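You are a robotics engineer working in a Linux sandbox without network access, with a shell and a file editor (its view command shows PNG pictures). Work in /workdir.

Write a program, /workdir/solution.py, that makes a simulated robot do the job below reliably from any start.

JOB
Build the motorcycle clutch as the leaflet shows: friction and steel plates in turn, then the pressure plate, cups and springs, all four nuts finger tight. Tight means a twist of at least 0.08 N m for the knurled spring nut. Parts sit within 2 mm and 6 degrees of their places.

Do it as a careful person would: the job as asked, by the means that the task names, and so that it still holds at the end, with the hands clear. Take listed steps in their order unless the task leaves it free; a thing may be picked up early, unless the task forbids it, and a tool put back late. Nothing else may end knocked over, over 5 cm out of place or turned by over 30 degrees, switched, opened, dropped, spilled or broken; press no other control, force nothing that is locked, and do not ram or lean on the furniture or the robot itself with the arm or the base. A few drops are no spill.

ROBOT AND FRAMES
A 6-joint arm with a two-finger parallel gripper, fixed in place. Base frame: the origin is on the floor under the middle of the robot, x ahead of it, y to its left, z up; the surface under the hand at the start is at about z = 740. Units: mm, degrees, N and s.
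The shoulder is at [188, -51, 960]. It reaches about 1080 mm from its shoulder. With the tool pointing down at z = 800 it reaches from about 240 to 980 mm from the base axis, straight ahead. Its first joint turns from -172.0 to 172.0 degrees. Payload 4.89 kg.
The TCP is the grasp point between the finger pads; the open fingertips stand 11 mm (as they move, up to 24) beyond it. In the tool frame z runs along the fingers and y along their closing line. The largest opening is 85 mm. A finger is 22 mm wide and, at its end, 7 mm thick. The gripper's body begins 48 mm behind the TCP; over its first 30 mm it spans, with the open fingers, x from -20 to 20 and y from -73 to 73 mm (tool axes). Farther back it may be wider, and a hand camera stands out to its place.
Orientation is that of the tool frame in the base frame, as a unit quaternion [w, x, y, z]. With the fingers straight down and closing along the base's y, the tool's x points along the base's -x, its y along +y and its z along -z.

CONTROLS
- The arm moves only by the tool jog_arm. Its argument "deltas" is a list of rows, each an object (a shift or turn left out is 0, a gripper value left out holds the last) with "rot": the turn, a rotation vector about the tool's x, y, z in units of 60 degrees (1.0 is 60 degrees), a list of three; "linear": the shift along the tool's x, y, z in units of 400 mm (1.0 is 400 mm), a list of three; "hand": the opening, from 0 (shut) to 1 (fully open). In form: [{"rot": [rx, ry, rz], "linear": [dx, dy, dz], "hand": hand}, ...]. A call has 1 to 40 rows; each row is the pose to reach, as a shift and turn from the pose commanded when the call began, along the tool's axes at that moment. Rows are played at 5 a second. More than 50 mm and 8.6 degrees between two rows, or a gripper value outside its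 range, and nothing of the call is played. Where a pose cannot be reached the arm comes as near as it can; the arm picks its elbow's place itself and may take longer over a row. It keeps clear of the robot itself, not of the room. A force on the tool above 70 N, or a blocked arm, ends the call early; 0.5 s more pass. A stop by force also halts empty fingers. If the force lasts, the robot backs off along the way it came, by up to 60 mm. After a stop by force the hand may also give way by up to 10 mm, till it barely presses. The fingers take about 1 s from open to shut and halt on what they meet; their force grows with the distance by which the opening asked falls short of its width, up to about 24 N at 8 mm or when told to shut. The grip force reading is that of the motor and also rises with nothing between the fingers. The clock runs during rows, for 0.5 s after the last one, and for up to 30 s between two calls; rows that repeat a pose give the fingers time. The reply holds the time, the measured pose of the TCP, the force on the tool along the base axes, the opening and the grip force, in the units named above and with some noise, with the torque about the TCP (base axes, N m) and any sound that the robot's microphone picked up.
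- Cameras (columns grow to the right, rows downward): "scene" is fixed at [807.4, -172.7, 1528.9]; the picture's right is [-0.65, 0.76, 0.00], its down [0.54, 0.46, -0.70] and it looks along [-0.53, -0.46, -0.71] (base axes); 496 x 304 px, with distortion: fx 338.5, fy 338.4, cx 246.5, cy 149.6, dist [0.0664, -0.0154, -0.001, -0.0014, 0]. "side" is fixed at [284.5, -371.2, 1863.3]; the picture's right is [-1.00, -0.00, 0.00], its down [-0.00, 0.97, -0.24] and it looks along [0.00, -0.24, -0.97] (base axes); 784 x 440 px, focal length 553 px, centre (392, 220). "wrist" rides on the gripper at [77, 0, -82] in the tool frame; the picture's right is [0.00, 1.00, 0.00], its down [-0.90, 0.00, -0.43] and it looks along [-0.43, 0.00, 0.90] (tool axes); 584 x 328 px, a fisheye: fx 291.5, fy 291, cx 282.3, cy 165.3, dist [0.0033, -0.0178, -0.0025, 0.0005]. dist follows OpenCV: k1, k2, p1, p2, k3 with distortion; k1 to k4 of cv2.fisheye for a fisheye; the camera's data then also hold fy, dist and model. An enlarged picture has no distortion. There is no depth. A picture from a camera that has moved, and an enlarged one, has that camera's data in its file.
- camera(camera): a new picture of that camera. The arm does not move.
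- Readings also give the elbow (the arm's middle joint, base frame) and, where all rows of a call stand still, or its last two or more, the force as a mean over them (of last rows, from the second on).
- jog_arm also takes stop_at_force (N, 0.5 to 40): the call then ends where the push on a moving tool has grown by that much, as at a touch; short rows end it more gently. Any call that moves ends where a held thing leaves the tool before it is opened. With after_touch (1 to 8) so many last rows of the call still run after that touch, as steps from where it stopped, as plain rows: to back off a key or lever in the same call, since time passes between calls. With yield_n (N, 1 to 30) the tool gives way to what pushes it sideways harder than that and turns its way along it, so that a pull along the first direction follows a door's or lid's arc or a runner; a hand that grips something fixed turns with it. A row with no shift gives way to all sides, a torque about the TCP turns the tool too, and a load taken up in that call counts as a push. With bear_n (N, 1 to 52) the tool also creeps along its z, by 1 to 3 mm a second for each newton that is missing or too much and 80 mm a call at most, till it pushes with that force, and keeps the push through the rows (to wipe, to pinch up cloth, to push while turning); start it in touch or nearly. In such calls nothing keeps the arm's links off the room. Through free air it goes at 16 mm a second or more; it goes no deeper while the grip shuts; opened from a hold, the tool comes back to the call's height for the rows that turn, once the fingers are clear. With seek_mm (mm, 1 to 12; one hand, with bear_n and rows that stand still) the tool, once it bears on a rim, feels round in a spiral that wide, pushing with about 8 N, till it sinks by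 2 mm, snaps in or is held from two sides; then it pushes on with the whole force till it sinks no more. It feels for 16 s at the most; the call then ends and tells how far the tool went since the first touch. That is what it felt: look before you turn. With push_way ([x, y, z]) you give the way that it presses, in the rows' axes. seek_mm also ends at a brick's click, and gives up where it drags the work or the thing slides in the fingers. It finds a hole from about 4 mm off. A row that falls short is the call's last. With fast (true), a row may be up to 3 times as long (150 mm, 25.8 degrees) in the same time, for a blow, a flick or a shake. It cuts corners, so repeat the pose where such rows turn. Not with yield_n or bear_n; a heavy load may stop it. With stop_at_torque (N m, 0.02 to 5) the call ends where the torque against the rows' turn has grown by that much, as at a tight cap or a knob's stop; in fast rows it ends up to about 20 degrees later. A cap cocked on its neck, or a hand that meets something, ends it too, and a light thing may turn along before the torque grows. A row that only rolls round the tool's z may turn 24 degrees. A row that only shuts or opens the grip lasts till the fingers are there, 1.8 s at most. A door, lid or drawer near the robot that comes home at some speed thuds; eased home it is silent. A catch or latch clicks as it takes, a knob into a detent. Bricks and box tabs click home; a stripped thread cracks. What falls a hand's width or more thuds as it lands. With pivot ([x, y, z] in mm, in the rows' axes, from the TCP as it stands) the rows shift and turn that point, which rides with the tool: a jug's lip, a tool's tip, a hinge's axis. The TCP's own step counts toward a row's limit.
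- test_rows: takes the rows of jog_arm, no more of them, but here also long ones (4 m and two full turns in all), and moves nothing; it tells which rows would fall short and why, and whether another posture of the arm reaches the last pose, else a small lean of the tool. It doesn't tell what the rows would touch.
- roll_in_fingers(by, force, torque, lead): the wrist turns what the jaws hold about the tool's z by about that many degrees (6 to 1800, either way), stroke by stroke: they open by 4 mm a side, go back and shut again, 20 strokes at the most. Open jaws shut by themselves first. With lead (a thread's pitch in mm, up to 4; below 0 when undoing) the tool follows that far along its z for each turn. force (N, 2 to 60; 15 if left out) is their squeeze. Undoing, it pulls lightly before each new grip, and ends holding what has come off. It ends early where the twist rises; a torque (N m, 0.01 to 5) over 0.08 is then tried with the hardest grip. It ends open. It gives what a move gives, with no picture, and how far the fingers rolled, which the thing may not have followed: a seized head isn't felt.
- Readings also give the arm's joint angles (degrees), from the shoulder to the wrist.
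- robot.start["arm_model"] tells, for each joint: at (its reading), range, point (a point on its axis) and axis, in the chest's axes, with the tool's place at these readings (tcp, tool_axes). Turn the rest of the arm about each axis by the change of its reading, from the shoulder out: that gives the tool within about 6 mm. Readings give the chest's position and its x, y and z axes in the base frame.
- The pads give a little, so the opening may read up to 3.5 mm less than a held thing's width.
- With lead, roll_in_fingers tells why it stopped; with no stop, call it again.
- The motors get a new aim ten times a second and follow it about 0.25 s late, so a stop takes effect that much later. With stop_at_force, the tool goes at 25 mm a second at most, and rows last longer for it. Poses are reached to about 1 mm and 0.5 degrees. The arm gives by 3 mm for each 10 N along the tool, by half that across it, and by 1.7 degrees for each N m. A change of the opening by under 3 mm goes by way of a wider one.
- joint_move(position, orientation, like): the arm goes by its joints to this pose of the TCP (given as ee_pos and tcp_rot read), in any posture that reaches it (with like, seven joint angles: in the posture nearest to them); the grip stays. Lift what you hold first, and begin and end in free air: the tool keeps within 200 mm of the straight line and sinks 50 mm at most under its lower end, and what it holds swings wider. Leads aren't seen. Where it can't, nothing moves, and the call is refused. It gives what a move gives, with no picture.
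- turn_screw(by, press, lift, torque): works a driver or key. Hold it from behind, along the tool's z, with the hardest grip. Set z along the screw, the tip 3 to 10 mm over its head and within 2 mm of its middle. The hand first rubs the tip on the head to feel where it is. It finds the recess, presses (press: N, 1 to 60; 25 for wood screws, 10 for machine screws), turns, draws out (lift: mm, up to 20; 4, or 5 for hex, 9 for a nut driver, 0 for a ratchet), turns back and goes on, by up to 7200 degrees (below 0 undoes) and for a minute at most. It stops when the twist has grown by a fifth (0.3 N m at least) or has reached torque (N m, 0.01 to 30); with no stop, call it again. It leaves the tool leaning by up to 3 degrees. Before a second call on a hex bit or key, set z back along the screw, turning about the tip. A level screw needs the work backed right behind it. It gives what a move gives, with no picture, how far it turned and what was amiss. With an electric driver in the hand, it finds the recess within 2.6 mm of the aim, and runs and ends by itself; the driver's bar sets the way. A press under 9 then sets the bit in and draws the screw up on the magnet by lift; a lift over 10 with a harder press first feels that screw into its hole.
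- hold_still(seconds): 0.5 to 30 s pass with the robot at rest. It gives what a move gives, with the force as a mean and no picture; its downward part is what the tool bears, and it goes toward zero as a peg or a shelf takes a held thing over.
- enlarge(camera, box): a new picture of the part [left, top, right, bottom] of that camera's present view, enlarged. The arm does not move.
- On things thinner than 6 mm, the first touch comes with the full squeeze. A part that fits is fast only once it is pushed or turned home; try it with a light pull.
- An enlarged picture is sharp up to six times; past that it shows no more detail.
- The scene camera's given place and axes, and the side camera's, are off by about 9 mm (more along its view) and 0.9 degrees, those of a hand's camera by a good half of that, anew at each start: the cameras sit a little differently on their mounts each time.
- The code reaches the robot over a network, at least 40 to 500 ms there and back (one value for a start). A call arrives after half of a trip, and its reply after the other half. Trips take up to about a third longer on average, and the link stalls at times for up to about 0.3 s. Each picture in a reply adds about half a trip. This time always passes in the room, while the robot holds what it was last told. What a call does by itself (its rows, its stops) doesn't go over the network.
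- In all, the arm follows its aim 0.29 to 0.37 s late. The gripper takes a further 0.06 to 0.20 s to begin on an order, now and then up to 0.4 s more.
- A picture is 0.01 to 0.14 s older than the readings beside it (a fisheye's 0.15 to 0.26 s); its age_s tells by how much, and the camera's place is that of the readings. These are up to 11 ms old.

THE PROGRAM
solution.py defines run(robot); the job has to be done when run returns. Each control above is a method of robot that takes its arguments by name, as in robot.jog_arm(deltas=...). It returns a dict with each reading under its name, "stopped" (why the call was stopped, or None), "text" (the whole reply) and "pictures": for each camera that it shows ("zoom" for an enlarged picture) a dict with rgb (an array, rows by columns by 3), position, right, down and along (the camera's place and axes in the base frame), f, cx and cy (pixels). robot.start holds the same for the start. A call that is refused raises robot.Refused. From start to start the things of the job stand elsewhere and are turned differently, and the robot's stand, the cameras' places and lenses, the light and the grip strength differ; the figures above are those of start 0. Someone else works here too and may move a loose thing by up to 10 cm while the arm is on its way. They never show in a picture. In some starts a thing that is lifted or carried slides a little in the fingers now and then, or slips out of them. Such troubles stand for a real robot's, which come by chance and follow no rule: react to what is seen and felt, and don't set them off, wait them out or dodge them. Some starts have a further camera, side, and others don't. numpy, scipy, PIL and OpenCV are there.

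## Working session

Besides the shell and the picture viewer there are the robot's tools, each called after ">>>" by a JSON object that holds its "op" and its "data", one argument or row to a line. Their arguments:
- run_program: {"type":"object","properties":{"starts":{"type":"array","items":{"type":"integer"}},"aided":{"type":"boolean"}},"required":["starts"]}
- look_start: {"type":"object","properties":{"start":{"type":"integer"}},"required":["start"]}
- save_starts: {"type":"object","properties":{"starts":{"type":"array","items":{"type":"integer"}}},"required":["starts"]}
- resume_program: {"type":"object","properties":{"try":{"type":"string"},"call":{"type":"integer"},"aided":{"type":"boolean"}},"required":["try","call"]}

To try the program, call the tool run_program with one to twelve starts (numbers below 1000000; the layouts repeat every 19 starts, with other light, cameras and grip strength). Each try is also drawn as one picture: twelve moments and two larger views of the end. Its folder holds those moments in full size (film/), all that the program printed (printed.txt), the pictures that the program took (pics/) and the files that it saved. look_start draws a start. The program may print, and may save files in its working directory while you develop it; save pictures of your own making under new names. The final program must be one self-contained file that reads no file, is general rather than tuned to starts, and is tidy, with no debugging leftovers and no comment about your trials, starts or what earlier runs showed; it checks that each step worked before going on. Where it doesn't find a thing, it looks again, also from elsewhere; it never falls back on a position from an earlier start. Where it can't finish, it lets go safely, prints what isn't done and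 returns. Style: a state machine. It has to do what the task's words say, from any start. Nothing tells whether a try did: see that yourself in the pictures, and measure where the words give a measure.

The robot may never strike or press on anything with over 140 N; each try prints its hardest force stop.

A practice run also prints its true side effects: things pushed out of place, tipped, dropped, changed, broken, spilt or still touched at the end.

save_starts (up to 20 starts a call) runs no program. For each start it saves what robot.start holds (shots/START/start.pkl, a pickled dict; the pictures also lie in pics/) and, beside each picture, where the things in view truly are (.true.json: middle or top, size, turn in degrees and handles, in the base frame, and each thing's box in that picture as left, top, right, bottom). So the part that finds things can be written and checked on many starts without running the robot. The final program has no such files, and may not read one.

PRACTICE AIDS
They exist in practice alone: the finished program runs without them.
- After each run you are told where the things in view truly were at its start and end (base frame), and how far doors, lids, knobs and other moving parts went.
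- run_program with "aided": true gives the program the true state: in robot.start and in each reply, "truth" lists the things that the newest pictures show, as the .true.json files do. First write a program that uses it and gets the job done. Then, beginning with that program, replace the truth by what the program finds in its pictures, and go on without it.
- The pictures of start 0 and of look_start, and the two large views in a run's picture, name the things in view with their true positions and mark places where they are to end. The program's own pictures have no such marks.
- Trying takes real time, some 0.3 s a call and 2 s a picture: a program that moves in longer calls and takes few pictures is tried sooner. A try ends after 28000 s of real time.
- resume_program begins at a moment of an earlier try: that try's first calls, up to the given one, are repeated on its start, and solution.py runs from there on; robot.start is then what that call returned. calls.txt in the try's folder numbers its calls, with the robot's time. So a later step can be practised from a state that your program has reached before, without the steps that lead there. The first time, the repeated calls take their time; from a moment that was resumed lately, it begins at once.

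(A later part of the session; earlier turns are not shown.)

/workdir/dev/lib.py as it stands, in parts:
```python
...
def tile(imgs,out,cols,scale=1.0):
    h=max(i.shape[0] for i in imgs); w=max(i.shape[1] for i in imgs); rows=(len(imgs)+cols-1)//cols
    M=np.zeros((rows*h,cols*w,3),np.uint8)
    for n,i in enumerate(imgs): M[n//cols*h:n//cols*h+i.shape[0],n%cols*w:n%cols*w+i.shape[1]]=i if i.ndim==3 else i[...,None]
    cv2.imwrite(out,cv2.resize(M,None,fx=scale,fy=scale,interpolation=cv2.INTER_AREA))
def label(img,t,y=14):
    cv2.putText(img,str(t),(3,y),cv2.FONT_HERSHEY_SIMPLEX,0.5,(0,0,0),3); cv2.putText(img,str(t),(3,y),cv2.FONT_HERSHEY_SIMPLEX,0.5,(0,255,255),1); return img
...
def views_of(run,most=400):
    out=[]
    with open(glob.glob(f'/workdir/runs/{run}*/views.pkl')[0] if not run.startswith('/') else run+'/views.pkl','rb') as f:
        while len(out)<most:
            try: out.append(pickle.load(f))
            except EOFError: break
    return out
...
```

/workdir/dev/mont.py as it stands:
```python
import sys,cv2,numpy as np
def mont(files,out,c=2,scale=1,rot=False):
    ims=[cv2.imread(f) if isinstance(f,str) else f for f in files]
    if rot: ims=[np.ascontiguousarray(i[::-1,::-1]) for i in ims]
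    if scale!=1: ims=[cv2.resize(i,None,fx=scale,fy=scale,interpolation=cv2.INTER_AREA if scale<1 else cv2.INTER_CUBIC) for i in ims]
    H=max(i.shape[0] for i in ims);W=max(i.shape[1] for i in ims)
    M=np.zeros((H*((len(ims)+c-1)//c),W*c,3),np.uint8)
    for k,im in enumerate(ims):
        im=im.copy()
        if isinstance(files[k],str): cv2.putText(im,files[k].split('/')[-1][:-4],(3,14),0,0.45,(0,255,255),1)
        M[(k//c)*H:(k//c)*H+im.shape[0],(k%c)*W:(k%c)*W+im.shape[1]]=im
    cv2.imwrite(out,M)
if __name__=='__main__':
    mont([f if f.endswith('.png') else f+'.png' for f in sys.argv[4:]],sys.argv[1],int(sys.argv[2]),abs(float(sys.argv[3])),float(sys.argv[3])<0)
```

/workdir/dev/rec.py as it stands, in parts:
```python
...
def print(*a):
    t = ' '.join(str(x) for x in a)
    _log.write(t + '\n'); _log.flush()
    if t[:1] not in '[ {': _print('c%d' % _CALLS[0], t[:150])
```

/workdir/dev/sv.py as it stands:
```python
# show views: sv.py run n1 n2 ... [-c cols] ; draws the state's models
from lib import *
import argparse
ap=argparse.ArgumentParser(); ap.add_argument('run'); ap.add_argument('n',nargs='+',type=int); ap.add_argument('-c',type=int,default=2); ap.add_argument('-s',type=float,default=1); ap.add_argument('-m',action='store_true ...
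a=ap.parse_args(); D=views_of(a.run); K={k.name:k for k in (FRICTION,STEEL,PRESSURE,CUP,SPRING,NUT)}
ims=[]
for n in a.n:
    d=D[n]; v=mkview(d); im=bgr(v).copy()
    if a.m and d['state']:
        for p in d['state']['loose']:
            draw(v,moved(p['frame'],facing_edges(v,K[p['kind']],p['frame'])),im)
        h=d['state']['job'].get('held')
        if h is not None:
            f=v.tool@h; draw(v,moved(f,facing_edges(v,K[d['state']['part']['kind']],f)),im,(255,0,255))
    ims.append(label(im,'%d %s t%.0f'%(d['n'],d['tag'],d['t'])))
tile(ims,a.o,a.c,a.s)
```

View /workdir/v/a.png

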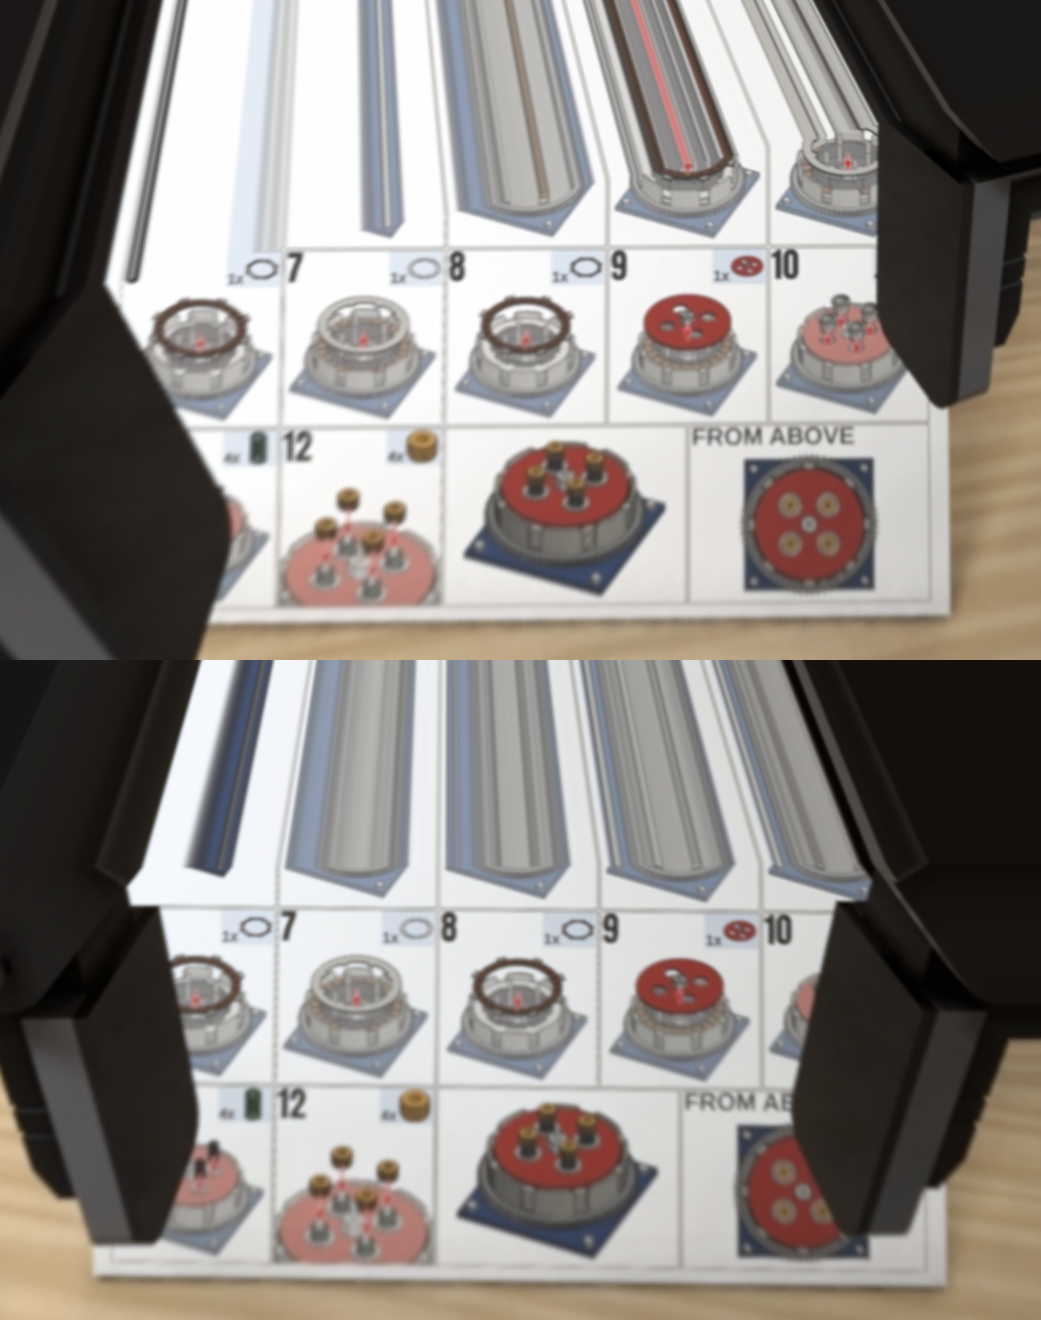

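>>> {"op": "run_program", "data": {
  "starts": [56,57,58,59,60,61,62,63,64,65,66,67]
}}

```text
start 56: the program ran to its end; ended at 2003 s after 874 calls; force stops 0; side effects: none; picture: runs/029_start56/film.png
truly, at the start (base frame, mm): friction plate middle [495.0, -527.0, 755.0], turned 180.0 degrees; steel clutch plate middle [118.0, -527.0, 754.0], turned -175.0 degrees; friction plate middle [495.0, -697.0, 755.0], turned 176.0 degrees; steel clutch plate middle [115.0, -697.0, 754.0], turned 178.0 degrees; friction plate middle [684.0, -506.0, 753.0], turned 179.0 degrees; steel clutch plate middle [-59.0, -525.0, 754.0], turned 178.0 degrees; friction plate middle [665.0, -697.0, 755.0], turned 177.0 degrees; pressure plate middle [65.0, -522.0, 766.0], turned 96.0 degrees; spring cup middle [238.0, -422.0, 750.0], turned -104.0 degrees; clutch spring middle [398.0, -480.0, 755.0], turned 26.0 degrees; spring cup middle [346.0, -794.0, 750.0], turned -16.0 degrees; clutch spring middle [268.0, -528.0, 755.0], turned 63.0 degrees; spring cup middle [296.0, -591.0, 750.0], turned 122.0 degrees; clutch spring middle [264.0, -490.0, 755.0], turned 10.0 degrees; spring cup middle [244.0, -576.0, 750.0], turned -85.0 degrees; clutch spring middle [361.0, -489.0, 755.0], turned 145.0 degrees
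truly, at the end (base frame, mm): friction plate middle [305.0, -691.0, 780.0], turned 180.0 degrees; steel clutch plate middle [305.0, -690.0, 784.0], turned 180.0 degrees; friction plate middle [305.0, -690.0, 774.0], turned -180.0 degrees; steel clutch plate middle [305.0, -691.0, 777.0], turned 180.0 degrees; friction plate middle [305.0, -690.0, 793.0], turned 135.0 degrees; steel clutch plate middle [305.0, -690.0, 790.0], turned 180.0 degrees; friction plate middle [305.0, -690.0, 787.0], turned 180.0 degrees; pressure plate middle [305.0, -690.0, 806.0], turned 180.0 degrees; spring cup middle [327.0, -669.0, 791.0], turned -141.0 degrees; clutch spring middle [282.0, -713.0, 798.0], turned 9.0 degrees; spring cup middle [282.0, -713.0, 791.0], turned -84.0 degrees; clutch spring middle [283.0, -669.0, 798.0], turned 77.0 degrees; spring cup middle [283.0, -668.0, 791.0], turned 141.0 degrees; clutch spring middle [326.0, -712.0, 798.0], turned 23.0 degrees; spring cup middle [327.0, -712.0, 791.0], turned -87.0 degrees; clutch spring middle [327.0, -668.0, 798.0], turned 86.0 degrees
c199 carry: the friction plate slipped out
c432 carry: the cup slipped out
c496 pick: the fingers hold 3.5 mm, not a cup
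c874 the clutch is built
c874 END t2003 seated 20 cpu 147 wall 1523

start 57: the program ran to its end; ended at 1703 s after 698 calls; force stops 0; side effects: none; picture: runs/029_start57/film.png
truly, at the start (base frame, mm): friction plate middle [395.0, -577.0, 755.0], turned 180.0 degrees; steel clutch plate middle [15.0, -577.0, 754.0], turned -177.0 degrees; friction plate middle [395.0, -747.0, 755.0], turned 176.0 degrees; steel clutch plate middle [15.0, -747.0, 754.0], turned 178.0 degrees; friction plate middle [587.0, -557.0, 753.0], turned -171.0 degrees; steel clutch plate middle [-156.0, -577.0, 754.0], turned -179.0 degrees; friction plate middle [565.0, -747.0, 755.0], turned 177.0 degrees; pressure plate middle [-200.0, -563.0, 766.0], turned 27.0 degrees; spring cup middle [294.0, -615.0, 750.0], turned -92.0 degrees; clutch spring middle [213.0, -861.0, 755.0], turned -89.0 degrees; spring cup middle [192.0, -635.0, 750.0], turned -116.0 degrees; clutch spring middle [157.0, -494.0, 755.0], turned -16.0 degrees; spring cup middle [162.0, -566.0, 750.0], turned -167.0 degrees; clutch spring middle [242.0, -633.0, 755.0], turned 75.0 degrees; spring cup middle [133.0, -621.0, 750.0], turned -135.0 degrees; clutch spring middle [178.0, -846.0, 755.0], turned -35.0 degrees
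truly, at the end (base frame, mm): friction plate middle [205.0, -741.0, 780.0], turned -180.0 degrees; steel clutch plate middle [205.0, -740.0, 784.0], turned 180.0 degrees; friction plate middle [205.0, -741.0, 774.0], turned 180.0 degrees; steel clutch plate middle [205.0, -740.0, 777.0], turned -179.0 degrees; friction plate middle [205.0, -741.0, 793.0], turned -135.0 degrees; steel clutch plate middle [205.0, -741.0, 790.0], turned 180.0 degrees; friction plate middle [205.0, -741.0, 787.0], turned 180.0 degrees; pressure plate middle [205.0, -740.0, 806.0], turned 90.0 degrees; spring cup middle [227.0, -718.0, 791.0], turned -50.0 degrees; clutch spring middle [183.0, -761.0, 798.0], turned -88.0 degrees; spring cup middle [182.0, -719.0, 791.0], turned -113.0 degrees; clutch spring middle [183.0, -718.0, 798.0], turned 29.0 degrees; spring cup middle [183.0, -761.0, 791.0], turned -152.0 degrees; clutch spring middle [227.0, -718.0, 798.0], turned 76.0 degrees; spring cup middle [226.0, -762.0, 791.0], turned -120.0 degrees; clutch spring middle [226.0, -762.0, 798.0], turned -38.0 degrees
c698 the clutch is built
c698 END t1703 seated 20 cpu 102 wall 1313

start 58: the program ran to its end; ended at 1832 s after 768 calls; force stops 0; side effects: none; picture: runs/029_start58/film.png
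truly, at the start (base frame, mm): friction plate middle [445.0, -427.0, 755.0], turned 180.0 degrees; steel clutch plate middle [65.0, -427.0, 754.0], turned -177.0 degrees; friction plate middle [445.0, -597.0, 755.0], turned 176.0 degrees; steel clutch plate middle [65.0, -597.0, 754.0], turned 178.0 degrees; friction plate middle [605.0, -416.0, 755.0], turned -177.0 degrees; steel clutch plate middle [-105.0, -427.0, 754.0], turned -179.0 degrees; friction plate middle [615.0, -597.0, 755.0], turned 177.0 degrees; pressure plate middle [51.0, -455.0, 766.0], turned -131.0 degrees; spring cup middle [286.0, -465.0, 750.0], turned -97.0 degrees; clutch spring middle [340.0, -575.0, 755.0], turned -47.0 degrees; spring cup middle [248.0, -410.0, 750.0], turned 139.0 degrees; clutch spring middle [242.0, -357.0, 755.0], turned 8.0 degrees; spring cup middle [188.0, -681.0, 750.0], turned 105.0 degrees; clutch spring middle [292.0, -346.0, 755.0], turned -9.0 degrees; spring cup middle [306.0, -697.0, 750.0], turned 101.0 degrees; clutch spring middle [169.0, -475.0, 755.0], turned 85.0 degrees
truly, at the end (base frame, mm): friction plate middle [255.0, -590.0, 780.0], turned -180.0 degrees; steel clutch plate middle [255.0, -590.0, 784.0], turned 180.0 degrees; friction plate middle [255.0, -590.0, 774.0], turned -180.0 degrees; steel clutch plate middle [255.0, -591.0, 777.0], turned 180.0 degrees; friction plate middle [255.0, -590.0, 793.0], turned 90.0 degrees; steel clutch plate middle [255.0, -590.0, 790.0], turned 180.0 degrees; friction plate middle [255.0, -590.0, 787.0], turned 90.0 degrees; pressure plate middle [254.0, -591.0, 806.0], turned -90.0 degrees; spring cup middle [277.0, -568.0, 791.0], turned -93.0 degrees; clutch spring middle [276.0, -568.0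, 798.0], turned -42.0 degrees; spring cup middle [232.0, -613.0, 791.0], turned 141.0 degrees; clutch spring middle [276.0, -613.0, 798.0], turned -7.0 degrees; spring cup middle [233.0, -569.0, 791.0], turned 38.0 degrees; clutch spring middle [231.0, -613.0, 798.0], turned 35.0 degrees; spring cup middle [277.0, -613.0, 791.0], turned 113.0 degrees; clutch spring middle [233.0, -569.0, 798.0], turned 85.0 degrees
c768 the clutch is built
c768 END t1832 seated 20 cpu 131 wall 1393

start 59: the program ran to its end; ended at 1775 s after 749 calls; force stops 0; side effects: none; picture: runs/029_start59/film.png
truly, at the start (base frame, mm): friction plate middle [395.0, -577.0, 755.0], turned 180.0 degrees; steel clutch plate middle [15.0, -577.0, 754.0], turned -177.0 degrees; friction plate middle [395.0, -747.0, 755.0], turned 176.0 degrees; steel clutch plate middle [15.0, -747.0, 754.0], turned 178.0 degrees; friction plate middle [576.0, -560.0, 755.0], turned -169.0 degrees; steel clutch plate middle [-155.0, -576.0, 754.0], turned -180.0 degrees; friction plate middle [565.0, -747.0, 755.0], turned 177.0 degrees; pressure plate middle [-161.0, -670.0, 766.0], turned 140.0 degrees; spring cup middle [154.0, -631.0, 750.0], turned -98.0 degrees; clutch spring middle [126.0, -558.0, 755.0], turned -64.0 degrees; spring cup middle [197.0, -583.0, 750.0], turned 61.0 degrees; clutch spring middle [289.0, -686.0, 755.0], turned 66.0 degrees; spring cup middle [247.0, -556.0, 750.0], turned 164.0 degrees; clutch spring middle [259.0, -606.0, 755.0], turned -119.0 degrees; spring cup middle [-67.0, -483.0, 750.0], turned -4.0 degrees; clutch spring middle [287.0, -476.0, 755.0], turned -113.0 degrees
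truly, at the end (base frame, mm): friction plate middle [205.0, -740.0, 780.0], turned -180.0 degrees; steel clutch plate middle [205.0, -740.0, 784.0], turned -179.0 degrees; friction plate middle [205.0, -740.0, 774.0], turned -180.0 degrees; steel clutch plate middle [205.0, -740.0, 777.0], turned -180.0 degrees; friction plate middle [205.0, -740.0, 793.0], turned 180.0 degrees; steel clutch plate middle [205.0, -740.0, 790.0], turned -180.0 degrees; friction plate middle [205.0, -739.0, 787.0], turned 180.0 degrees; pressure plate middle [205.0, -740.0, 806.0], turned 180.0 degrees; spring cup middle [182.0, -762.0, 791.0], turned -91.0 degrees; clutch spring middle [182.0, -719.0, 798.0], turned -65.0 degrees; spring cup middle [227.0, -718.0, 791.0], turned 67.0 degrees; clutch spring middle [226.0, -719.0, 798.0], turned 68.0 degrees; spring cup middle [182.0, -718.0, 791.0], turned 178.0 degrees; clutch spring middle [183.0, -762.0, 798.0], turned -119.0 degrees; spring cup middle [226.0, -762.0, 791.0], turned 36.0 degrees; clutch spring middle [226.0, -762.0, 798.0], turned -116.0 degrees
c586 carry: the nut slipped out
c587 search: stopped in row 1: the held thing left the tool; the commanded pose is now the measured one
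c749 the clutch is built
c749 END t1775 seated 20 cpu 141 wall 1416

start 60: the program ran to its end; ended at 2221 s after 734 calls; force stops 0; side effects: none; picture: runs/029_start60/film.png
truly, at the start (base frame, mm): friction plate middle [445.0, -477.0, 755.0], turned 180.0 degrees; steel clutch plate middle [65.0, -477.0, 754.0], turned -177.0 degrees; friction plate middle [445.0, -647.0, 755.0], turned 176.0 degrees; steel clutch plate middle [65.0, -647.0, 754.0], turned 178.0 degrees; friction plate middle [615.0, -477.0, 755.0], turned -175.0 degrees; steel clutch plate middle [-90.0, -478.0, 754.0], turned -177.0 degrees; friction plate middle [615.0, -647.0, 755.0], turned 177.0 degrees; pressure plate middle [75.0, -457.0, 766.0], turned 168.0 degrees; spring cup middle [339.0, -560.0, 750.0], turned -81.0 degrees; clutch spring middle [168.0, -641.0, 755.0], turned -31.0 degrees; spring cup middle [226.0, -489.0, 750.0], turned 158.0 degrees; clutch spring middle [335.0, -496.0, 755.0], turned -169.0 degrees; spring cup middle [262.0, -410.0, 750.0], turned -82.0 degrees; clutch spring middle [331.0, -376.0, 755.0], turned -47.0 degrees; spring cup middle [292.0, -497.0, 750.0], turned 50.0 degrees; clutch spring middle [167.0, -686.0, 755.0], turned -23.0 degrees
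truly, at the end (base frame, mm): friction plate middle [255.0, -641.0, 780.0], turned 180.0 degrees; steel clutch plate middle [255.0, -640.0, 790.0], turned 179.0 degrees; friction plate middle [254.0, -640.0, 774.0], turned -180.0 degrees; steel clutch plate middle [254.0, -640.0, 777.0], turned -180.0 degrees; friction plate middle [255.0, -640.0, 793.0], turned 180.0 degrees; steel clutch plate middle [255.0, -640.0, 784.0], turned -180.0 degrees; friction plate middle [255.0, -639.0, 787.0], turned -180.0 degrees; pressure plate middle [255.0, -640.0, 806.0], turned 90.0 degrees; spring cup middle [277.0, -618.0, 791.0], turned -63.0 degrees; clutch spring middle [277.0, -618.0, 798.0], turned -18.0 degrees; spring cup middle [277.0, -661.0, 791.0], turned 109.0 degrees; clutch spring middle [233.0, -662.0, 798.0], turned 178.0 degrees; spring cup middle [233.0, -618.0, 791.0], turned -100.0 degrees; clutch spring middle [233.0, -618.0, 798.0], turned -73.0 degrees; spring cup middle [233.0, -662.0, 791.0], turned 47.0 degrees; clutch spring middle [277.0, -662.0, 798.0], turned -70.0 degrees
c201 carry: stopped in row 3: the held thing left the tool; the commanded pose is now the measured one
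c237 carry: stopped in row 9: the held thing left the tool; the commanded pose is now the measured one
c734 the clutch is built
c734 END t2221 seated 20 cpu 129 wall 1570

start 61: the program ran to its end; ended at 1921 s after 848 calls; force stops 0; side effects: none; picture: runs/029_start61/film.png
truly, at the start (base frame, mm): friction plate middle [395.0, -527.0, 755.0], turned 180.0 degrees; steel clutch plate middle [15.0, -527.0, 754.0], turned -177.0 degrees; friction plate middle [395.0, -697.0, 755.0], turned 176.0 degrees; steel clutch plate middle [15.0, -697.0, 754.0], turned 178.0 degrees; friction plate middle [555.0, -502.0, 754.0], turned -177.0 degrees; steel clutch plate middle [-155.0, -527.0, 754.0], turned -179.0 degrees; friction plate middle [565.0, -697.0, 755.0], turned 177.0 degrees; pressure plate middle [-207.0, -565.0, 766.0], turned -131.0 degrees; spring cup middle [131.0, -547.0, 750.0], turned -130.0 degrees; clutch spring middle [262.0, -790.0, 755.0], turned -87.0 degrees; spring cup middle [281.0, -523.0, 750.0], turned -148.0 degrees; clutch spring middle [98.0, -432.0, 755.0], turned -139.0 degrees; spring cup middle [170.0, -443.0, 750.0], turned 56.0 degrees; clutch spring middle [218.0, -465.0, 755.0], turned 149.0 degrees; spring cup middle [193.0, -567.0, 750.0], turned -113.0 degrees; clutch spring middle [118.0, -606.0, 755.0], turned 78.0 degrees
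truly, at the end (base frame, mm): friction plate middle [205.0, -690.0, 774.0], turned 180.0 degrees; steel clutch plate middle [205.0, -690.0, 784.0], turned -180.0 degrees; friction plate middle [205.0, -690.0, 780.0], turned -180.0 degrees; steel clutch plate middle [205.0, -691.0, 777.0], turned -180.0 degrees; friction plate middle [205.0, -690.0, 793.0], turned -180.0 degrees; steel clutch plate middle [205.0, -690.0, 790.0], turned -180.0 degrees; friction plate middle [205.0, -691.0, 787.0], turned 180.0 degrees; pressure plate middle [204.0, -690.0, 806.0], turned -90.0 degrees; spring cup middle [226.0, -712.0, 791.0], turned -109.0 degrees; clutch spring middle [226.0, -711.0, 798.0], turned -87.0 degrees; spring cup middle [182.0, -712.0, 791.0], turned -137.0 degrees; clutch spring middle [182.0, -712.0, 798.0], turned -65.0 degrees; spring cup middle [227.0, -668.0, 791.0], turned 116.0 degrees; clutch spring middle [182.0, -668.0, 798.0], turned 120.0 degrees; spring cup middle [182.0, -668.0, 791.0], turned -113.0 degrees; clutch spring middle [227.0, -668.0, 798.0], turned 94.0 degrees
c48 carry: the friction plate slipped out
c288 carry: the pressure plate slipped out
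c289 search: stopped in row 1: the held thing left the tool; the commanded pose is now the measured one
c517 pick: the fingers hold 0.0 mm, not a cup
c848 the clutch is built
c848 END t1921 seated 20 cpu 127 wall 1460

start 62: the program ran to its end; ended at 1688 s after 649 calls; force stops 0; side effects: none; picture: runs/029_start62/film.png
truly, at the start (base frame, mm): friction plate middle [545.0, -577.0, 755.0], turned 180.0 degrees; steel clutch plate middle [165.0, -577.0, 754.0], turned -177.0 degrees; friction plate middle [545.0, -747.0, 755.0], turned 176.0 degrees; steel clutch plate middle [165.0, -748.0, 754.0], turned 179.0 degrees; friction plate middle [741.0, -571.0, 755.0], turned -176.0 degrees; steel clutch plate middle [4.0, -573.0, 754.0], turned -179.0 degrees; friction plate middle [715.0, -747.0, 755.0], turned 177.0 degrees; pressure plate middle [94.0, -722.0, 766.0], turned -90.0 degrees; spring cup middle [386.0, -630.0, 750.0], turned -120.0 degrees; clutch spring middle [428.0, -622.0, 755.0], turned -4.0 degrees; spring cup middle [383.0, -565.0, 750.0], turned -41.0 degrees; clutch spring middle [298.0, -593.0, 755.0], turned 179.0 degrees; spring cup middle [377.0, -842.0, 750.0], turned 147.0 degrees; clutch spring middle [106.0, -477.0, 755.0], turned -50.0 degrees; spring cup middle [440.0, -480.0, 750.0], turned 91.0 degrees; clutch spring middle [285.0, -522.0, 755.0], turned 110.0 degrees
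truly, at the end (base frame, mm): friction plate middle [355.0, -740.0, 780.0], turned -180.0 degrees; steel clutch plate middle [355.0, -740.0, 777.0], turned -180.0 degrees; friction plate middle [355.0, -740.0, 774.0], turned -180.0 degrees; steel clutch plate middle [355.0, -740.0, 784.0], turned -179.0 degrees; friction plate middle [355.0, -740.0, 793.0], turned -180.0 degrees; steel clutch plate middle [355.0, -741.0, 790.0], turned -180.0 degrees; friction plate middle [355.0, -740.0, 787.0], turned 180.0 degrees; pressure plate middle [355.0, -740.0, 806.0], turned -90.0 degrees; spring cup middle [376.0, -718.0, 791.0], turned -128.0 degrees; clutch spring middle [333.0, -718.0, 798.0], turned -19.0 degrees; spring cup middle [332.0, -762.0, 791.0], turned -33.0 degrees; clutch spring middle [376.0, -762.0, 798.0], turned -178.0 degrees; spring cup middle [377.0, -762.0, 791.0], turned 164.0 degrees; clutch spring middle [333.0, -762.0, 798.0], turned -49.0 degrees; spring cup middle [333.0, -718.0, 791.0], turned 87.0 degrees; clutch spring middle [376.0, -718.0, 798.0], turned 157.0 degrees
c649 the clutch is built
c649 END t1687 seated 20 cpu 102 wall 1258

start 63: the program ran to its end; ended at 1725 s after 688 calls; force stops 0; side effects: none; picture: runs/029_start63/film.png
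truly, at the start (base frame, mm): friction plate middle [345.0, -527.0, 755.0], turned 180.0 degrees; steel clutch plate middle [-35.0, -527.0, 754.0], turned -177.0 degrees; friction plate middle [345.0, -697.0, 755.0], turned 176.0 degrees; steel clutch plate middle [-35.0, -697.0, 754.0], turned 178.0 degrees; friction plate middle [507.0, -529.0, 755.0], turned -177.0 degrees; steel clutch plate middle [-205.0, -526.0, 754.0], turned 180.0 degrees; friction plate middle [515.0, -697.0, 755.0], turned 177.0 degrees; pressure plate middle [-213.0, -629.0, 765.0], turned -2.0 degrees; spring cup middle [190.0, -796.0, 750.0], turned -90.0 degrees; clutch spring middle [146.0, -837.0, 755.0], turned 11.0 degrees; spring cup middle [233.0, -537.0, 750.0], turned -67.0 degrees; clutch spring middle [159.0, -433.0, 755.0], turned -20.0 degrees; spring cup middle [182.0, -552.0, 750.0], turned -16.0 degrees; clutch spring middle [146.0, -786.0, 755.0], turned -25.0 degrees; spring cup middle [210.0, -602.0, 750.0], turned -127.0 degrees; clutch spring middle [3.0, -792.0, 755.0], turned 26.0 degrees
truly, at the end (base frame, mm): friction plate middle [155.0, -690.0, 780.0], turned -180.0 degrees; steel clutch plate middle [155.0, -690.0, 784.0], turned -180.0 degrees; friction plate middle [155.0, -691.0, 774.0], turned 180.0 degrees; steel clutch plate middle [154.0, -690.0, 777.0], turned 180.0 degrees; friction plate middle [155.0, -691.0, 787.0], turned -180.0 degrees; steel clutch plate middle [155.0, -691.0, 790.0], turned 180.0 degrees; friction plate middle [155.0, -690.0, 793.0], turned -180.0 degrees; pressure plate middle [155.0, -690.0, 806.0], turned -90.0 degrees; spring cup middle [177.0, -712.0, 791.0], turned -89.0 degrees; clutch spring middle [133.0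, -712.0, 798.0], turned -19.0 degrees; spring cup middle [133.0, -669.0, 791.0], turned -143.0 degrees; clutch spring middle [133.0, -669.0, 798.0], turned -4.0 degrees; spring cup middle [133.0, -712.0, 791.0], turned -39.0 degrees; clutch spring middle [177.0, -712.0, 798.0], turned -10.0 degrees; spring cup middle [177.0, -668.0, 791.0], turned -141.0 degrees; clutch spring middle [177.0, -668.0, 798.0], turned 25.0 degrees
c138 carry: stopped in row 2: the held thing left the tool; the commanded pose is now the measured one
c688 the clutch is built
c688 END t1725 seated 20 cpu 100 wall 1288

start 64: the program ran to its end; ended at 581 s after 119 calls; force stops 0; side effects: none; picture: runs/029_start64/film.png
truly, at the start (base frame, mm): friction plate middle [793.0, -22.0, 755.0], turned -135.0 degrees; steel clutch plate middle [525.0, -291.0, 754.0], turned -132.0 degrees; friction plate middle [914.0, -142.0, 755.0], turned -139.0 degrees; steel clutch plate middle [645.0, -411.0, 754.0], turned -137.0 degrees; friction plate middle [907.0, 119.0, 755.0], turned -132.0 degrees; steel clutch plate middle [426.0, -410.0, 754.0], turned -129.0 degrees; friction plate middle [1034.0, -22.0, 755.0], turned -138.0 degrees; pressure plate middle [600.0, -491.0, 766.0], turned -26.0 degrees; spring cup middle [832.0, -345.0, 750.0], turned 27.0 degrees; clutch spring middle [728.0, -358.0, 755.0], turned -34.0 degrees; spring cup middle [691.0, -176.0, 750.0], turned -63.0 degrees; clutch spring middle [571.0, -205.0, 755.0], turned -115.0 degrees; spring cup middle [646.0, -247.0, 750.0], turned -171.0 degrees; clutch spring middle [341.0, -335.0, 755.0], turned 174.0 degrees; spring cup middle [683.0, -302.0, 750.0], turned 133.0 degrees;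 clutch spring middle [703.0, -101.0, 755.0], turned -24.0 degrees
truly, at the end (base frame, mm): friction plate middle [793.0, -22.0, 755.0], turned -135.0 degrees; steel clutch plate middle [525.0, -291.0, 754.0], turned -132.0 degrees; friction plate middle [914.0, -142.0, 755.0], turned -139.0 degrees; steel clutch plate middle [645.0, -411.0, 754.0], turned -137.0 degrees; friction plate middle [907.0, 119.0, 755.0], turned -132.0 degrees; steel clutch plate middle [426.0, -410.0, 754.0], turned -129.0 degrees; friction plate middle [1034.0, -22.0, 755.0], turned -138.0 degrees; pressure plate middle [600.0, -491.0, 766.0], turned -26.0 degrees; spring cup middle [832.0, -345.0, 750.0], turned 27.0 degrees; clutch spring middle [728.0, -358.0, 755.0], turned -34.0 degrees; spring cup middle [691.0, -176.0, 750.0], turned -63.0 degrees; clutch spring middle [571.0, -205.0, 755.0], turned -115.0 degrees; spring cup middle [646.0, -247.0, 750.0], turned -171.0 degrees; clutch spring middle [341.0, -335.0, 755.0], turned 174.0 degrees; spring cup middle [683.0, -302.0, 750.0], turned 133.0 degrees; clutch spring middle [703.0, -101.0, 755.0], turned -24.0 degrees
c117 a friction plate is nowhere to be found
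c119 not done: friction plate, steel plate, friction plate, steel plate, friction plate, steel plate, friction plate, pressure plate, cup, cup, cup, cup, s
c119 END t580 seated 0 cpu 397 wall 938

start 65: the program ran to its end; ended at 1635 s after 638 calls; force stops 0; side effects: none; picture: runs/029_start65/film.png
truly, at the start (base frame, mm): friction plate middle [495.0, -577.0, 755.0], turned -180.0 degrees; steel clutch plate middle [115.0, -577.0, 754.0], turned -177.0 degrees; friction plate middle [495.0, -747.0, 755.0], turned 176.0 degrees; steel clutch plate middle [115.0, -747.0, 754.0], turned 178.0 degrees; friction plate middle [687.0, -549.0, 753.0], turned -171.0 degrees; steel clutch plate middle [-55.0, -577.0, 754.0], turned -179.0 degrees; friction plate middle [665.0, -747.0, 755.0], turned 177.0 degrees; pressure plate middle [76.0, -655.0, 766.0], turned 146.0 degrees; spring cup middle [370.0, -649.0, 750.0], turned 149.0 degrees; clutch spring middle [215.0, -822.0, 755.0], turned 110.0 degrees; spring cup middle [293.0, -607.0, 750.0], turned -172.0 degrees; clutch spring middle [209.0, -517.0, 755.0], turned 106.0 degrees; spring cup middle [262.0, -840.0, 750.0], turned -100.0 degrees; clutch spring middle [480.0, -480.0, 755.0], turned -7.0 degrees; spring cup middle [226.0, -587.0, 750.0], turned 36.0 degrees; clutch spring middle [255.0, -652.0, 755.0], turned -5.0 degrees
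truly, at the end (base frame, mm): friction plate middle [305.0, -740.0, 780.0], turned -180.0 degrees; steel clutch plate middle [305.0, -740.0, 784.0], turned -180.0 degrees; friction plate middle [305.0, -740.0, 774.0], turned -180.0 degrees; steel clutch plate middle [305.0, -740.0, 777.0], turned 180.0 degrees; friction plate middle [305.0, -741.0, 793.0], turned 135.0 degrees; steel clutch plate middle [305.0, -740.0, 790.0], turned 180.0 degrees; friction plate middle [305.0, -740.0, 787.0], turned -180.0 degrees; pressure plate middle [305.0, -740.0, 806.0], turned 180.0 degrees; spring cup middle [327.0, -718.0, 791.0], turned 158.0 degrees; clutch spring middle [282.0, -762.0, 798.0], turned 123.0 degrees; spring cup middle [283.0, -718.0, 791.0], turned 154.0 degrees; clutch spring middle [328.0, -718.0, 798.0], turned 133.0 degrees; spring cup middle [326.0, -762.0, 791.0], turned -53.0 degrees; clutch spring middle [327.0, -762.0, 798.0], turned -82.0 degrees; spring cup middle [282.0, -762.0, 791.0], turned 42.0 degrees; clutch spring middle [283.0, -718.0, 798.0], turned -7.0 degrees
c351 pick: the cup is not where it was
c638 the clutch is built
c638 END t1635 seated 20 cpu 110 wall 1271

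start 66: the program ran to its end; ended at 1757 s after 705 calls; force stops 0; side effects: none; picture: runs/029_start66/film.png
truly, at the start (base frame, mm): friction plate middle [545.0, -577.0, 755.0], turned -180.0 degrees; steel clutch plate middle [166.0, -578.0, 754.0], turned -178.0 degrees; friction plate middle [545.0, -747.0, 755.0], turned 176.0 degrees; steel clutch plate middle [165.0, -747.0, 754.0], turned 178.0 degrees; friction plate middle [732.0, -548.0, 753.0], turned -176.0 degrees; steel clutch plate middle [-5.0, -577.0, 754.0], turned -179.0 degrees; friction plate middle [715.0, -747.0, 755.0], turned 177.0 degrees; pressure plate middle [149.0, -599.0, 766.0], turned 96.0 degrees; spring cup middle [422.0, -628.0, 750.0], turned -175.0 degrees; clutch spring middle [281.0, -656.0, 755.0], turned -110.0 degrees; spring cup middle [351.0, -620.0, 750.0], turned -79.0 degrees; clutch spring middle [454.0, -864.0, 755.0], turned 124.0 degrees; spring cup middle [567.0, -478.0, 750.0], turned -73.0 degrees; clutch spring middle [65.0, -480.0, 755.0], turned -156.0 degrees; spring cup middle [383.0, -569.0, 750.0], turned -84.0 degrees; clutch spring middle [278.0, -616.0, 755.0], turned 21.0 degrees
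truly, at the end (base frame, mm): friction plate middle [355.0, -740.0, 780.0], turned -180.0 degrees; steel clutch plate middle [355.0, -740.0, 790.0], turned -180.0 degrees; friction plate middle [355.0, -741.0, 774.0], turned 180.0 degrees; steel clutch plate middle [355.0, -741.0, 777.0], turned -180.0 degrees; friction plate middle [354.0, -740.0, 793.0], turned 135.0 degrees; steel clutch plate middle [355.0, -740.0, 784.0], turned 180.0 degrees; friction plate middle [355.0, -740.0, 787.0], turned 180.0 degrees; pressure plate middle [355.0, -740.0, 806.0], turned -180.0 degrees; spring cup middle [333.0, -762.0, 791.0], turned 173.0 degrees; clutch spring middle [333.0, -718.0, 798.0], turned -110.0 degrees; spring cup middle [377.0, -718.0, 791.0], turned -104.0 degrees; clutch spring middle [377.0, -718.0, 798.0], turned 115.0 degrees; spring cup middle [333.0, -719.0, 791.0], turned -23.0 degrees; clutch spring middle [333.0, -762.0, 798.0], turned -128.0 degrees; spring cup middle [377.0, -762.0, 791.0], turned -41.0 degrees; clutch spring middle [377.0, -762.0, 798.0], turned 21.0 degrees
c705 the clutch is built
c705 END t1756 seated 20 cpu 106 wall 1347

start 67: the program ran to its end; ended at 1687 s after 687 calls; force stops 0; side effects: none; picture: runs/029_start67/film.png
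truly, at the start (base frame, mm): friction plate middle [495.0, -527.0, 755.0], turned 180.0 degrees; steel clutch plate middle [115.0, -527.0, 754.0], turned -177.0 degrees; friction plate middle [495.0, -697.0, 755.0], turned 176.0 degrees; steel clutch plate middle [115.0, -697.0, 754.0], turned 178.0 degrees; friction plate middle [665.0, -527.0, 755.0], turned -175.0 degrees; steel clutch plate middle [-55.0, -526.0, 754.0], turned -179.0 degrees; friction plate middle [665.0, -697.0, 755.0], turned 177.0 degrees; pressure plate middle [-112.0, -546.0, 766.0], turned 58.0 degrees; spring cup middle [276.0, -589.0, 750.0], turned -145.0 degrees; clutch spring middle [388.0, -643.0, 755.0], turned -110.0 degrees; spring cup middle [326.0, -561.0, 750.0], turned -95.0 degrees; clutch spring middle [314.0, -492.0, 755.0], turned -144.0 degrees; spring cup middle [224.0, -451.0, 750.0], turned -26.0 degrees; clutch spring middle [228.0, -582.0, 755.0], turned 154.0 degrees; spring cup middle [212.0, -649.0, 750.0], turned 25.0 degrees; clutch spring middle [388.0, -515.0, 755.0], turned 69.0 degrees
truly, at the end (base frame, mm): friction plate middle [305.0, -690.0, 780.0], turned 180.0 degrees; steel clutch plate middle [305.0, -690.0, 784.0], turned 180.0 degrees; friction plate middle [305.0, -690.0, 774.0], turned 180.0 degrees; steel clutch plate middle [305.0, -690.0, 777.0], turned 180.0 degrees; friction plate middle [305.0, -690.0, 793.0], turned 180.0 degrees; steel clutch plate middle [305.0, -691.0, 790.0], turned 180.0 degrees; friction plate middle [305.0, -690.0, 787.0], turned 180.0 degrees; pressure plate middle [305.0, -691.0, 806.0], turned 90.0 degrees; spring cup middle [283.0, -669.0, 791.0], turned -138.0 degrees; clutch spring middle [327.0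, -669.0, 798.0], turned -112.0 degrees; spring cup middle [327.0, -712.0, 791.0], turned -93.0 degrees; clutch spring middle [327.0, -712.0, 798.0], turned -174.0 degrees; spring cup middle [282.0, -713.0, 791.0], turned 35.0 degrees; clutch spring middle [283.0, -712.0, 798.0], turned 168.0 degrees; spring cup middle [327.0, -669.0, 791.0], turned 50.0 degrees; clutch spring middle [283.0, -669.0, 798.0], turned 52.0 degrees
c627 carry: stopped in row 2: the held thing left the tool; the commanded pose is now the measured one
c687 the clutch is built
c687 END t1687 seated 20 cpu 110 wall 1277
```

```bash
cd /workdir/dev; head -12 ../runs/029_start64/log.txt | cut -c1-420; python sv.py 029_start64 0 5 13 14 15 19 -c 3; python - <<'E'
from lib import *
D=views_of('029_start64',20); print(D[15]['tint'])
E
```

```text
[c0 t0] find_basket 
    fit locate_basket v0 d [-0.1   1.36  3.8 ] [ 0.  -0.1  0. ] a0.79
[c3 t5] calibrate 
   calibrated 12 0.38050432836603953 (774.3 -271.8 740.1 y45.1 t0.0)
[c27 t49] survey 
[c39 t69] choose spr[-93, -27] cup[-12, -92] cup[-86, 44] nut[89, 16] fri[190, -8] nut[80, 126] nut[-225, 272] spr[-96, 192] cup[-72, 109] ste[-190, 163] nut[-57, 175] cup[8, 127] ste[-344, 149] spr[-351, 263]
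[c39 t69] inspect #0 friction plate (189.5 -7.7 10.2 y-3.8 t1.0)
[c41 t94] search 
   fallen []
[c43 t98] search 
   fallen []
[c45 t112] search 
[1. 1. 1.]
```

View /workdir/v/a.png

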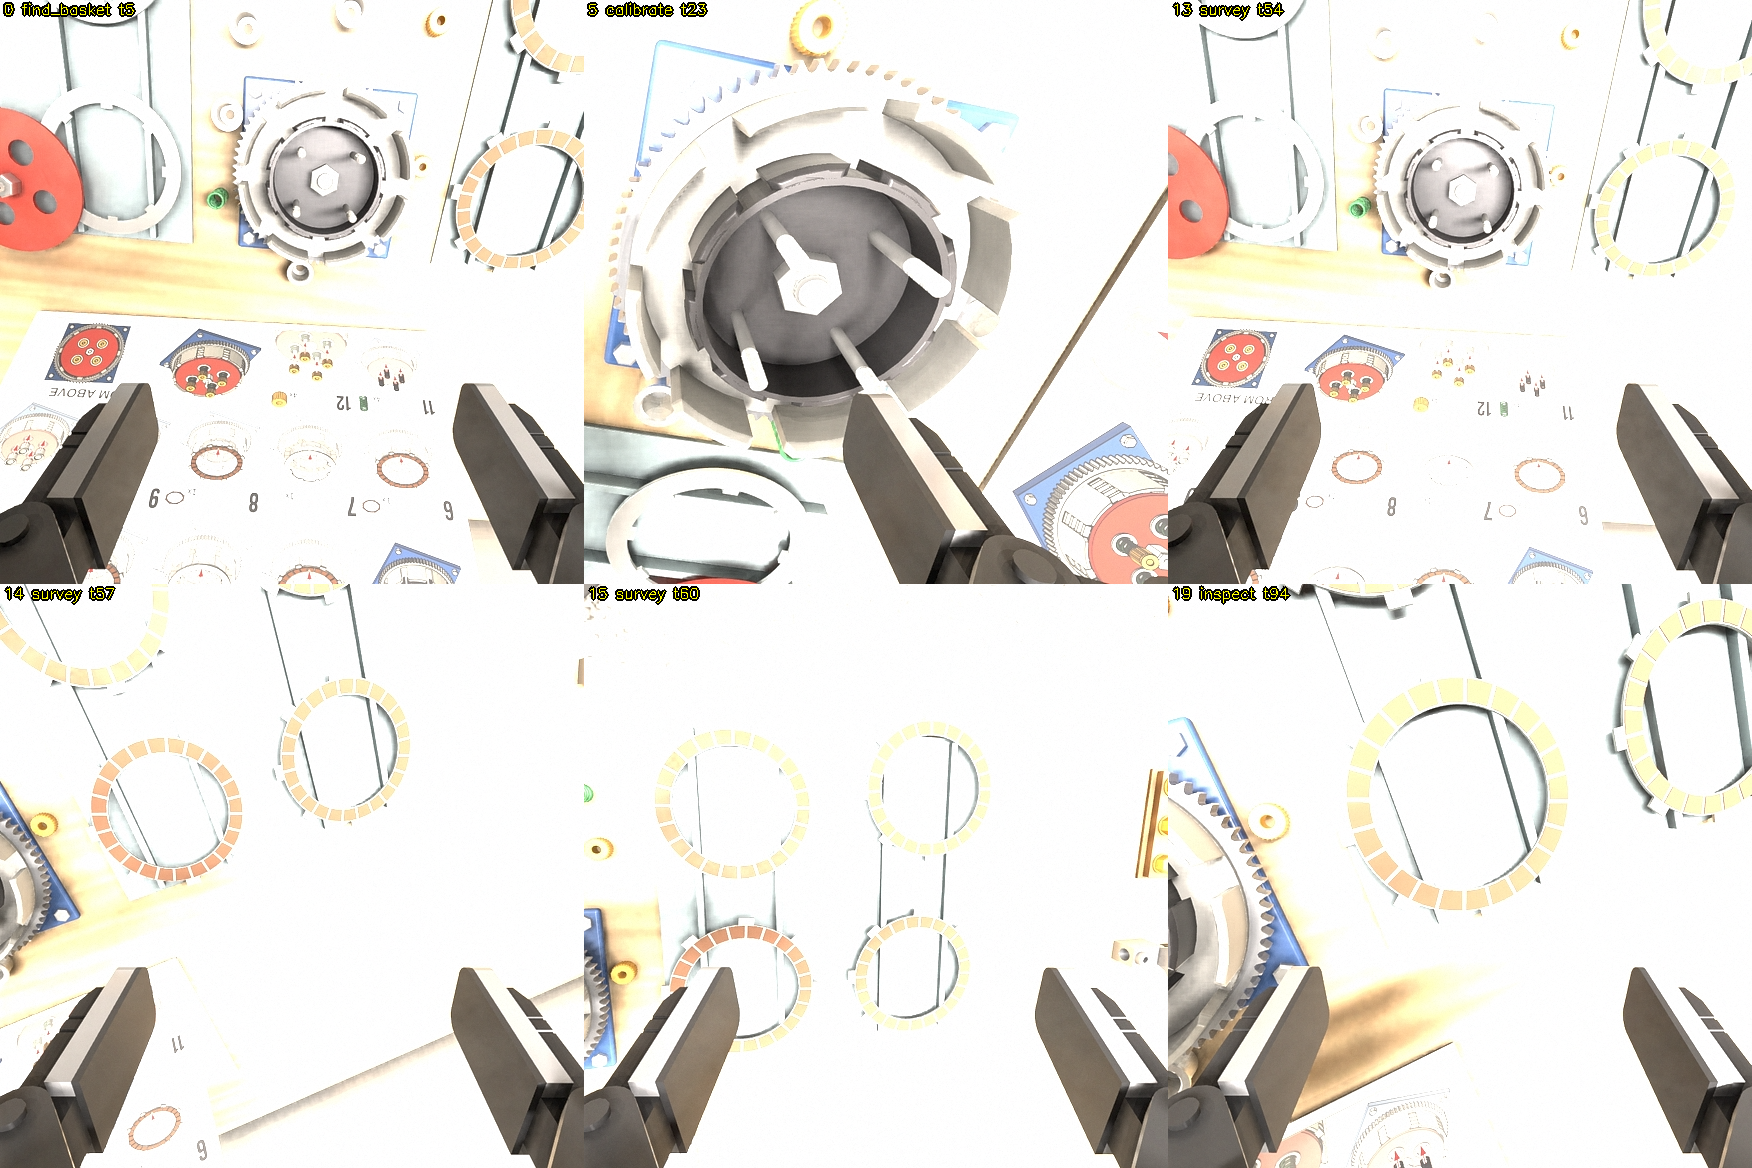

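```bash
cd /workdir/dev; cat > t49.py <<'E'
from lib import *
import os
out=[]
for p in sorted(glob.glob('/workdir/runs/0[12]*/views.pkl')):
    run=p.split('/')[-2]; s=int(run.split('start')[1])
    if s in [o[0] for o in out]: continue
    try: D=views_of(run,19)
    except Exception: continue
    D=[d for d in D if d['tag']=='survey']
    if len(D)<6: continue
    im=np.array([cv2.imdecode(d['picture']['rgb'],1)[:350] for d in D[:6] if cv2.imdecode(d['picture']['rgb'],1).shape==(584,584,3)])
    out.append((s,s%19,np.median(im[...,1]),(im.min(-1)>248).mean(),(im.max(-1)>250).mean()))
for o in sorted(out,key=lambda o:(o[1],o[0])): print('%d/%d:%.0f,%.2f,%.2f'%o,end='  ')
E
python t49.py; echo; ls ../runs/029_start64/pics | head; ls ../shots
```

```text
0/0:132,0.01,0.01  19/0:118,0.00,0.01  38/0:121,0.01,0.01  57/0:122,0.00,0.01  1/1:123,0.01,0.01  20/1:129,0.00,0.00  39/1:150,0.01,0.04  58/1:148,0.01,0.01  2/2:120,0.00,0.00  21/2:117,0.00,0.00  40/2:127,0.00,0.00  59/2:143,0.00,0.01  3/3:139,0.01,0.01  22/3:135,0.00,0.01  41/3:161,0.01,0.02  60/3:145,0.01,0.01  4/4:140,0.01,0.01  23/4:123,0.00,0.00  42/4:144,0.01,0.01  61/4:129,0.00,0.01  5/5:152,0.01,0.07  24/5:129,0.00,0.00  43/5:149,0.01,0.03  62/5:150,0.01,0.02  6/6:122,0.00,0.00  25/6:123,0.01,0.01  44/6:143,0.00,0.00  63/6:140,0.00,0.01  7/7:142,0.01,0.01  26/7:114,0.00,0.00  45/7:125,0.00,0.00  64/7:255,0.71,0.85  8/8:129,0.00,0.00  27/8:141,0.01,0.01  46/8:138,0.00,0.01  65/8:130,0.01,0.01  9/9:152,0.01,0.02  28/9:128,0.00,0.01  47/9:137,0.01,0.01  66/9:146,0.01,0.03  10/10:132,0.01,0.01  29/10:135,0.00,0.00  48/10:176,0.03,0.12  67/10:128,0.00,0.00  11/11:145,0.01,0.01  30/11:139,0.01,0.01  49/11:120,0.00,0.01  12/12:135,0.00,0.01  31/12:134,0.00,0.01  50/12:115,0.00,0.00  13/13:107,0.00,0.00  32/13:132,0.01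,0.01  51/13:160,0.01,0.02  33/14:120,0.00,0.00  52/14:130,0.00,0.01  15/15:129,0.01,0.01  34/15:137,0.01,0.01  53/15:153,0.01,0.01  16/16:164,0.02,0.04  35/16:120,0.00,0.01  54/16:123,0.00,0.01  17/17:152,0.01,0.01  36/17:139,0.00,0.01  55/17:125,0.00,0.01  18/18:156,0.04,0.08  37/18:127,0.01,0.01  56/18:152,0.01,0.01  
000_scene.json
000_scene.png
000_side.json
000_side.png
000_wrist.json
000_wrist.png
001_scene.json
001_scene.png
003_zoom.json
003_zoom.png
0
1
10
11
12
13
14
15
16
17
18
2
3
4
5
6
7
8
9
```

>>> {"op": "save_starts", "data": {
  "starts": [64,45,26,7,83,102,121,140,159,178]
}}

```text
shots/64: start.pkl, pics/000_scene.true.json, pics/000_wrist.true.json, pics/000_side.true.json
shots/45: start.pkl, pics/000_scene.true.json, pics/000_wrist.true.json, pics/000_side.true.json
shots/26: start.pkl, pics/000_scene.true.json, pics/000_wrist.true.json, pics/000_side.true.json
shots/7: start.pkl, pics/000_scene.true.json, pics/000_wrist.true.json, pics/000_side.true.json
shots/83: start.pkl, pics/000_scene.true.json, pics/000_wrist.true.json, pics/000_side.true.json
shots/102: start.pkl, pics/000_scene.true.json, pics/000_wrist.true.json, pics/000_side.true.json
shots/121: start.pkl, pics/000_scene.true.json, pics/000_wrist.true.json, pics/000_side.true.json
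shots/140: start.pkl, pics/000_scene.true.json, pics/000_wrist.true.json, pics/000_side.true.json
shots/159: start.pkl, pics/000_scene.true.json, pics/000_wrist.true.json, pics/000_side.true.json
shots/178: start.pkl, pics/000_scene.true.json, pics/000_wrist.true.json, pics/000_side.true.json
```

```bash
cd /workdir/dev; python - <<'E'
from lib import *
ims=[]
for s in (64,45,26,83):
    for c in ('wrist','scene','side'):
        im=cv2.imread(f'/workdir/shots/{s}/pics/000_{c}.png')
        ims.append(label(cv2.resize(im,(480,280),interpolation=cv2.INTER_AREA),f'{s} {c} {np.median(im):.0f}'))
tile(ims,'/workdir/v/a.png',3)
E
cat ../shots/64/pics/000_wrist.json; cat ../runs/029_start64/pics/003_zoom.json; cat ../shots/45/pics/000_wrist.json
```

```text
{"position": [466.3, 136.7, 1096.6], "right": [-0.0008, 1.0, 0.0008], "down": [0.9029, 0.0004, 0.4298], "along": [0.4298, 0.0011, -0.9029], "f": 291.5, "cx": 282.3, "cy": 165.3, "fy": 291.0, "dist": [0.0033, -0.0178, -0.0025, 0.0005], "model": "fisheye", "age_s": 0.196}{"position": [725.9, -260.2, 1131.9], "right": [0.6406, 0.7679, 0.0026], "down": [0.7036, -0.5883, 0.3984], "along": [0.3074, -0.2534, -0.9172], "f": 399.0, "cx": 294.8, "cy": 294.9, "age_s": 0.214}{"position": [323.0, 199.6, 1152.9], "right": [-0.0003, 1.0, 0.0016], "down": [0.9017, -0.0005, 0.4324], "along": [0.4324, 0.0016, -0.9017], "f": 291.5, "cx": 282.3, "cy": 165.3, "fy": 291.0, "dist": [0.0033, -0.0178, -0.0025, 0.0005], "model": "fisheye", "age_s": 0.194}
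```

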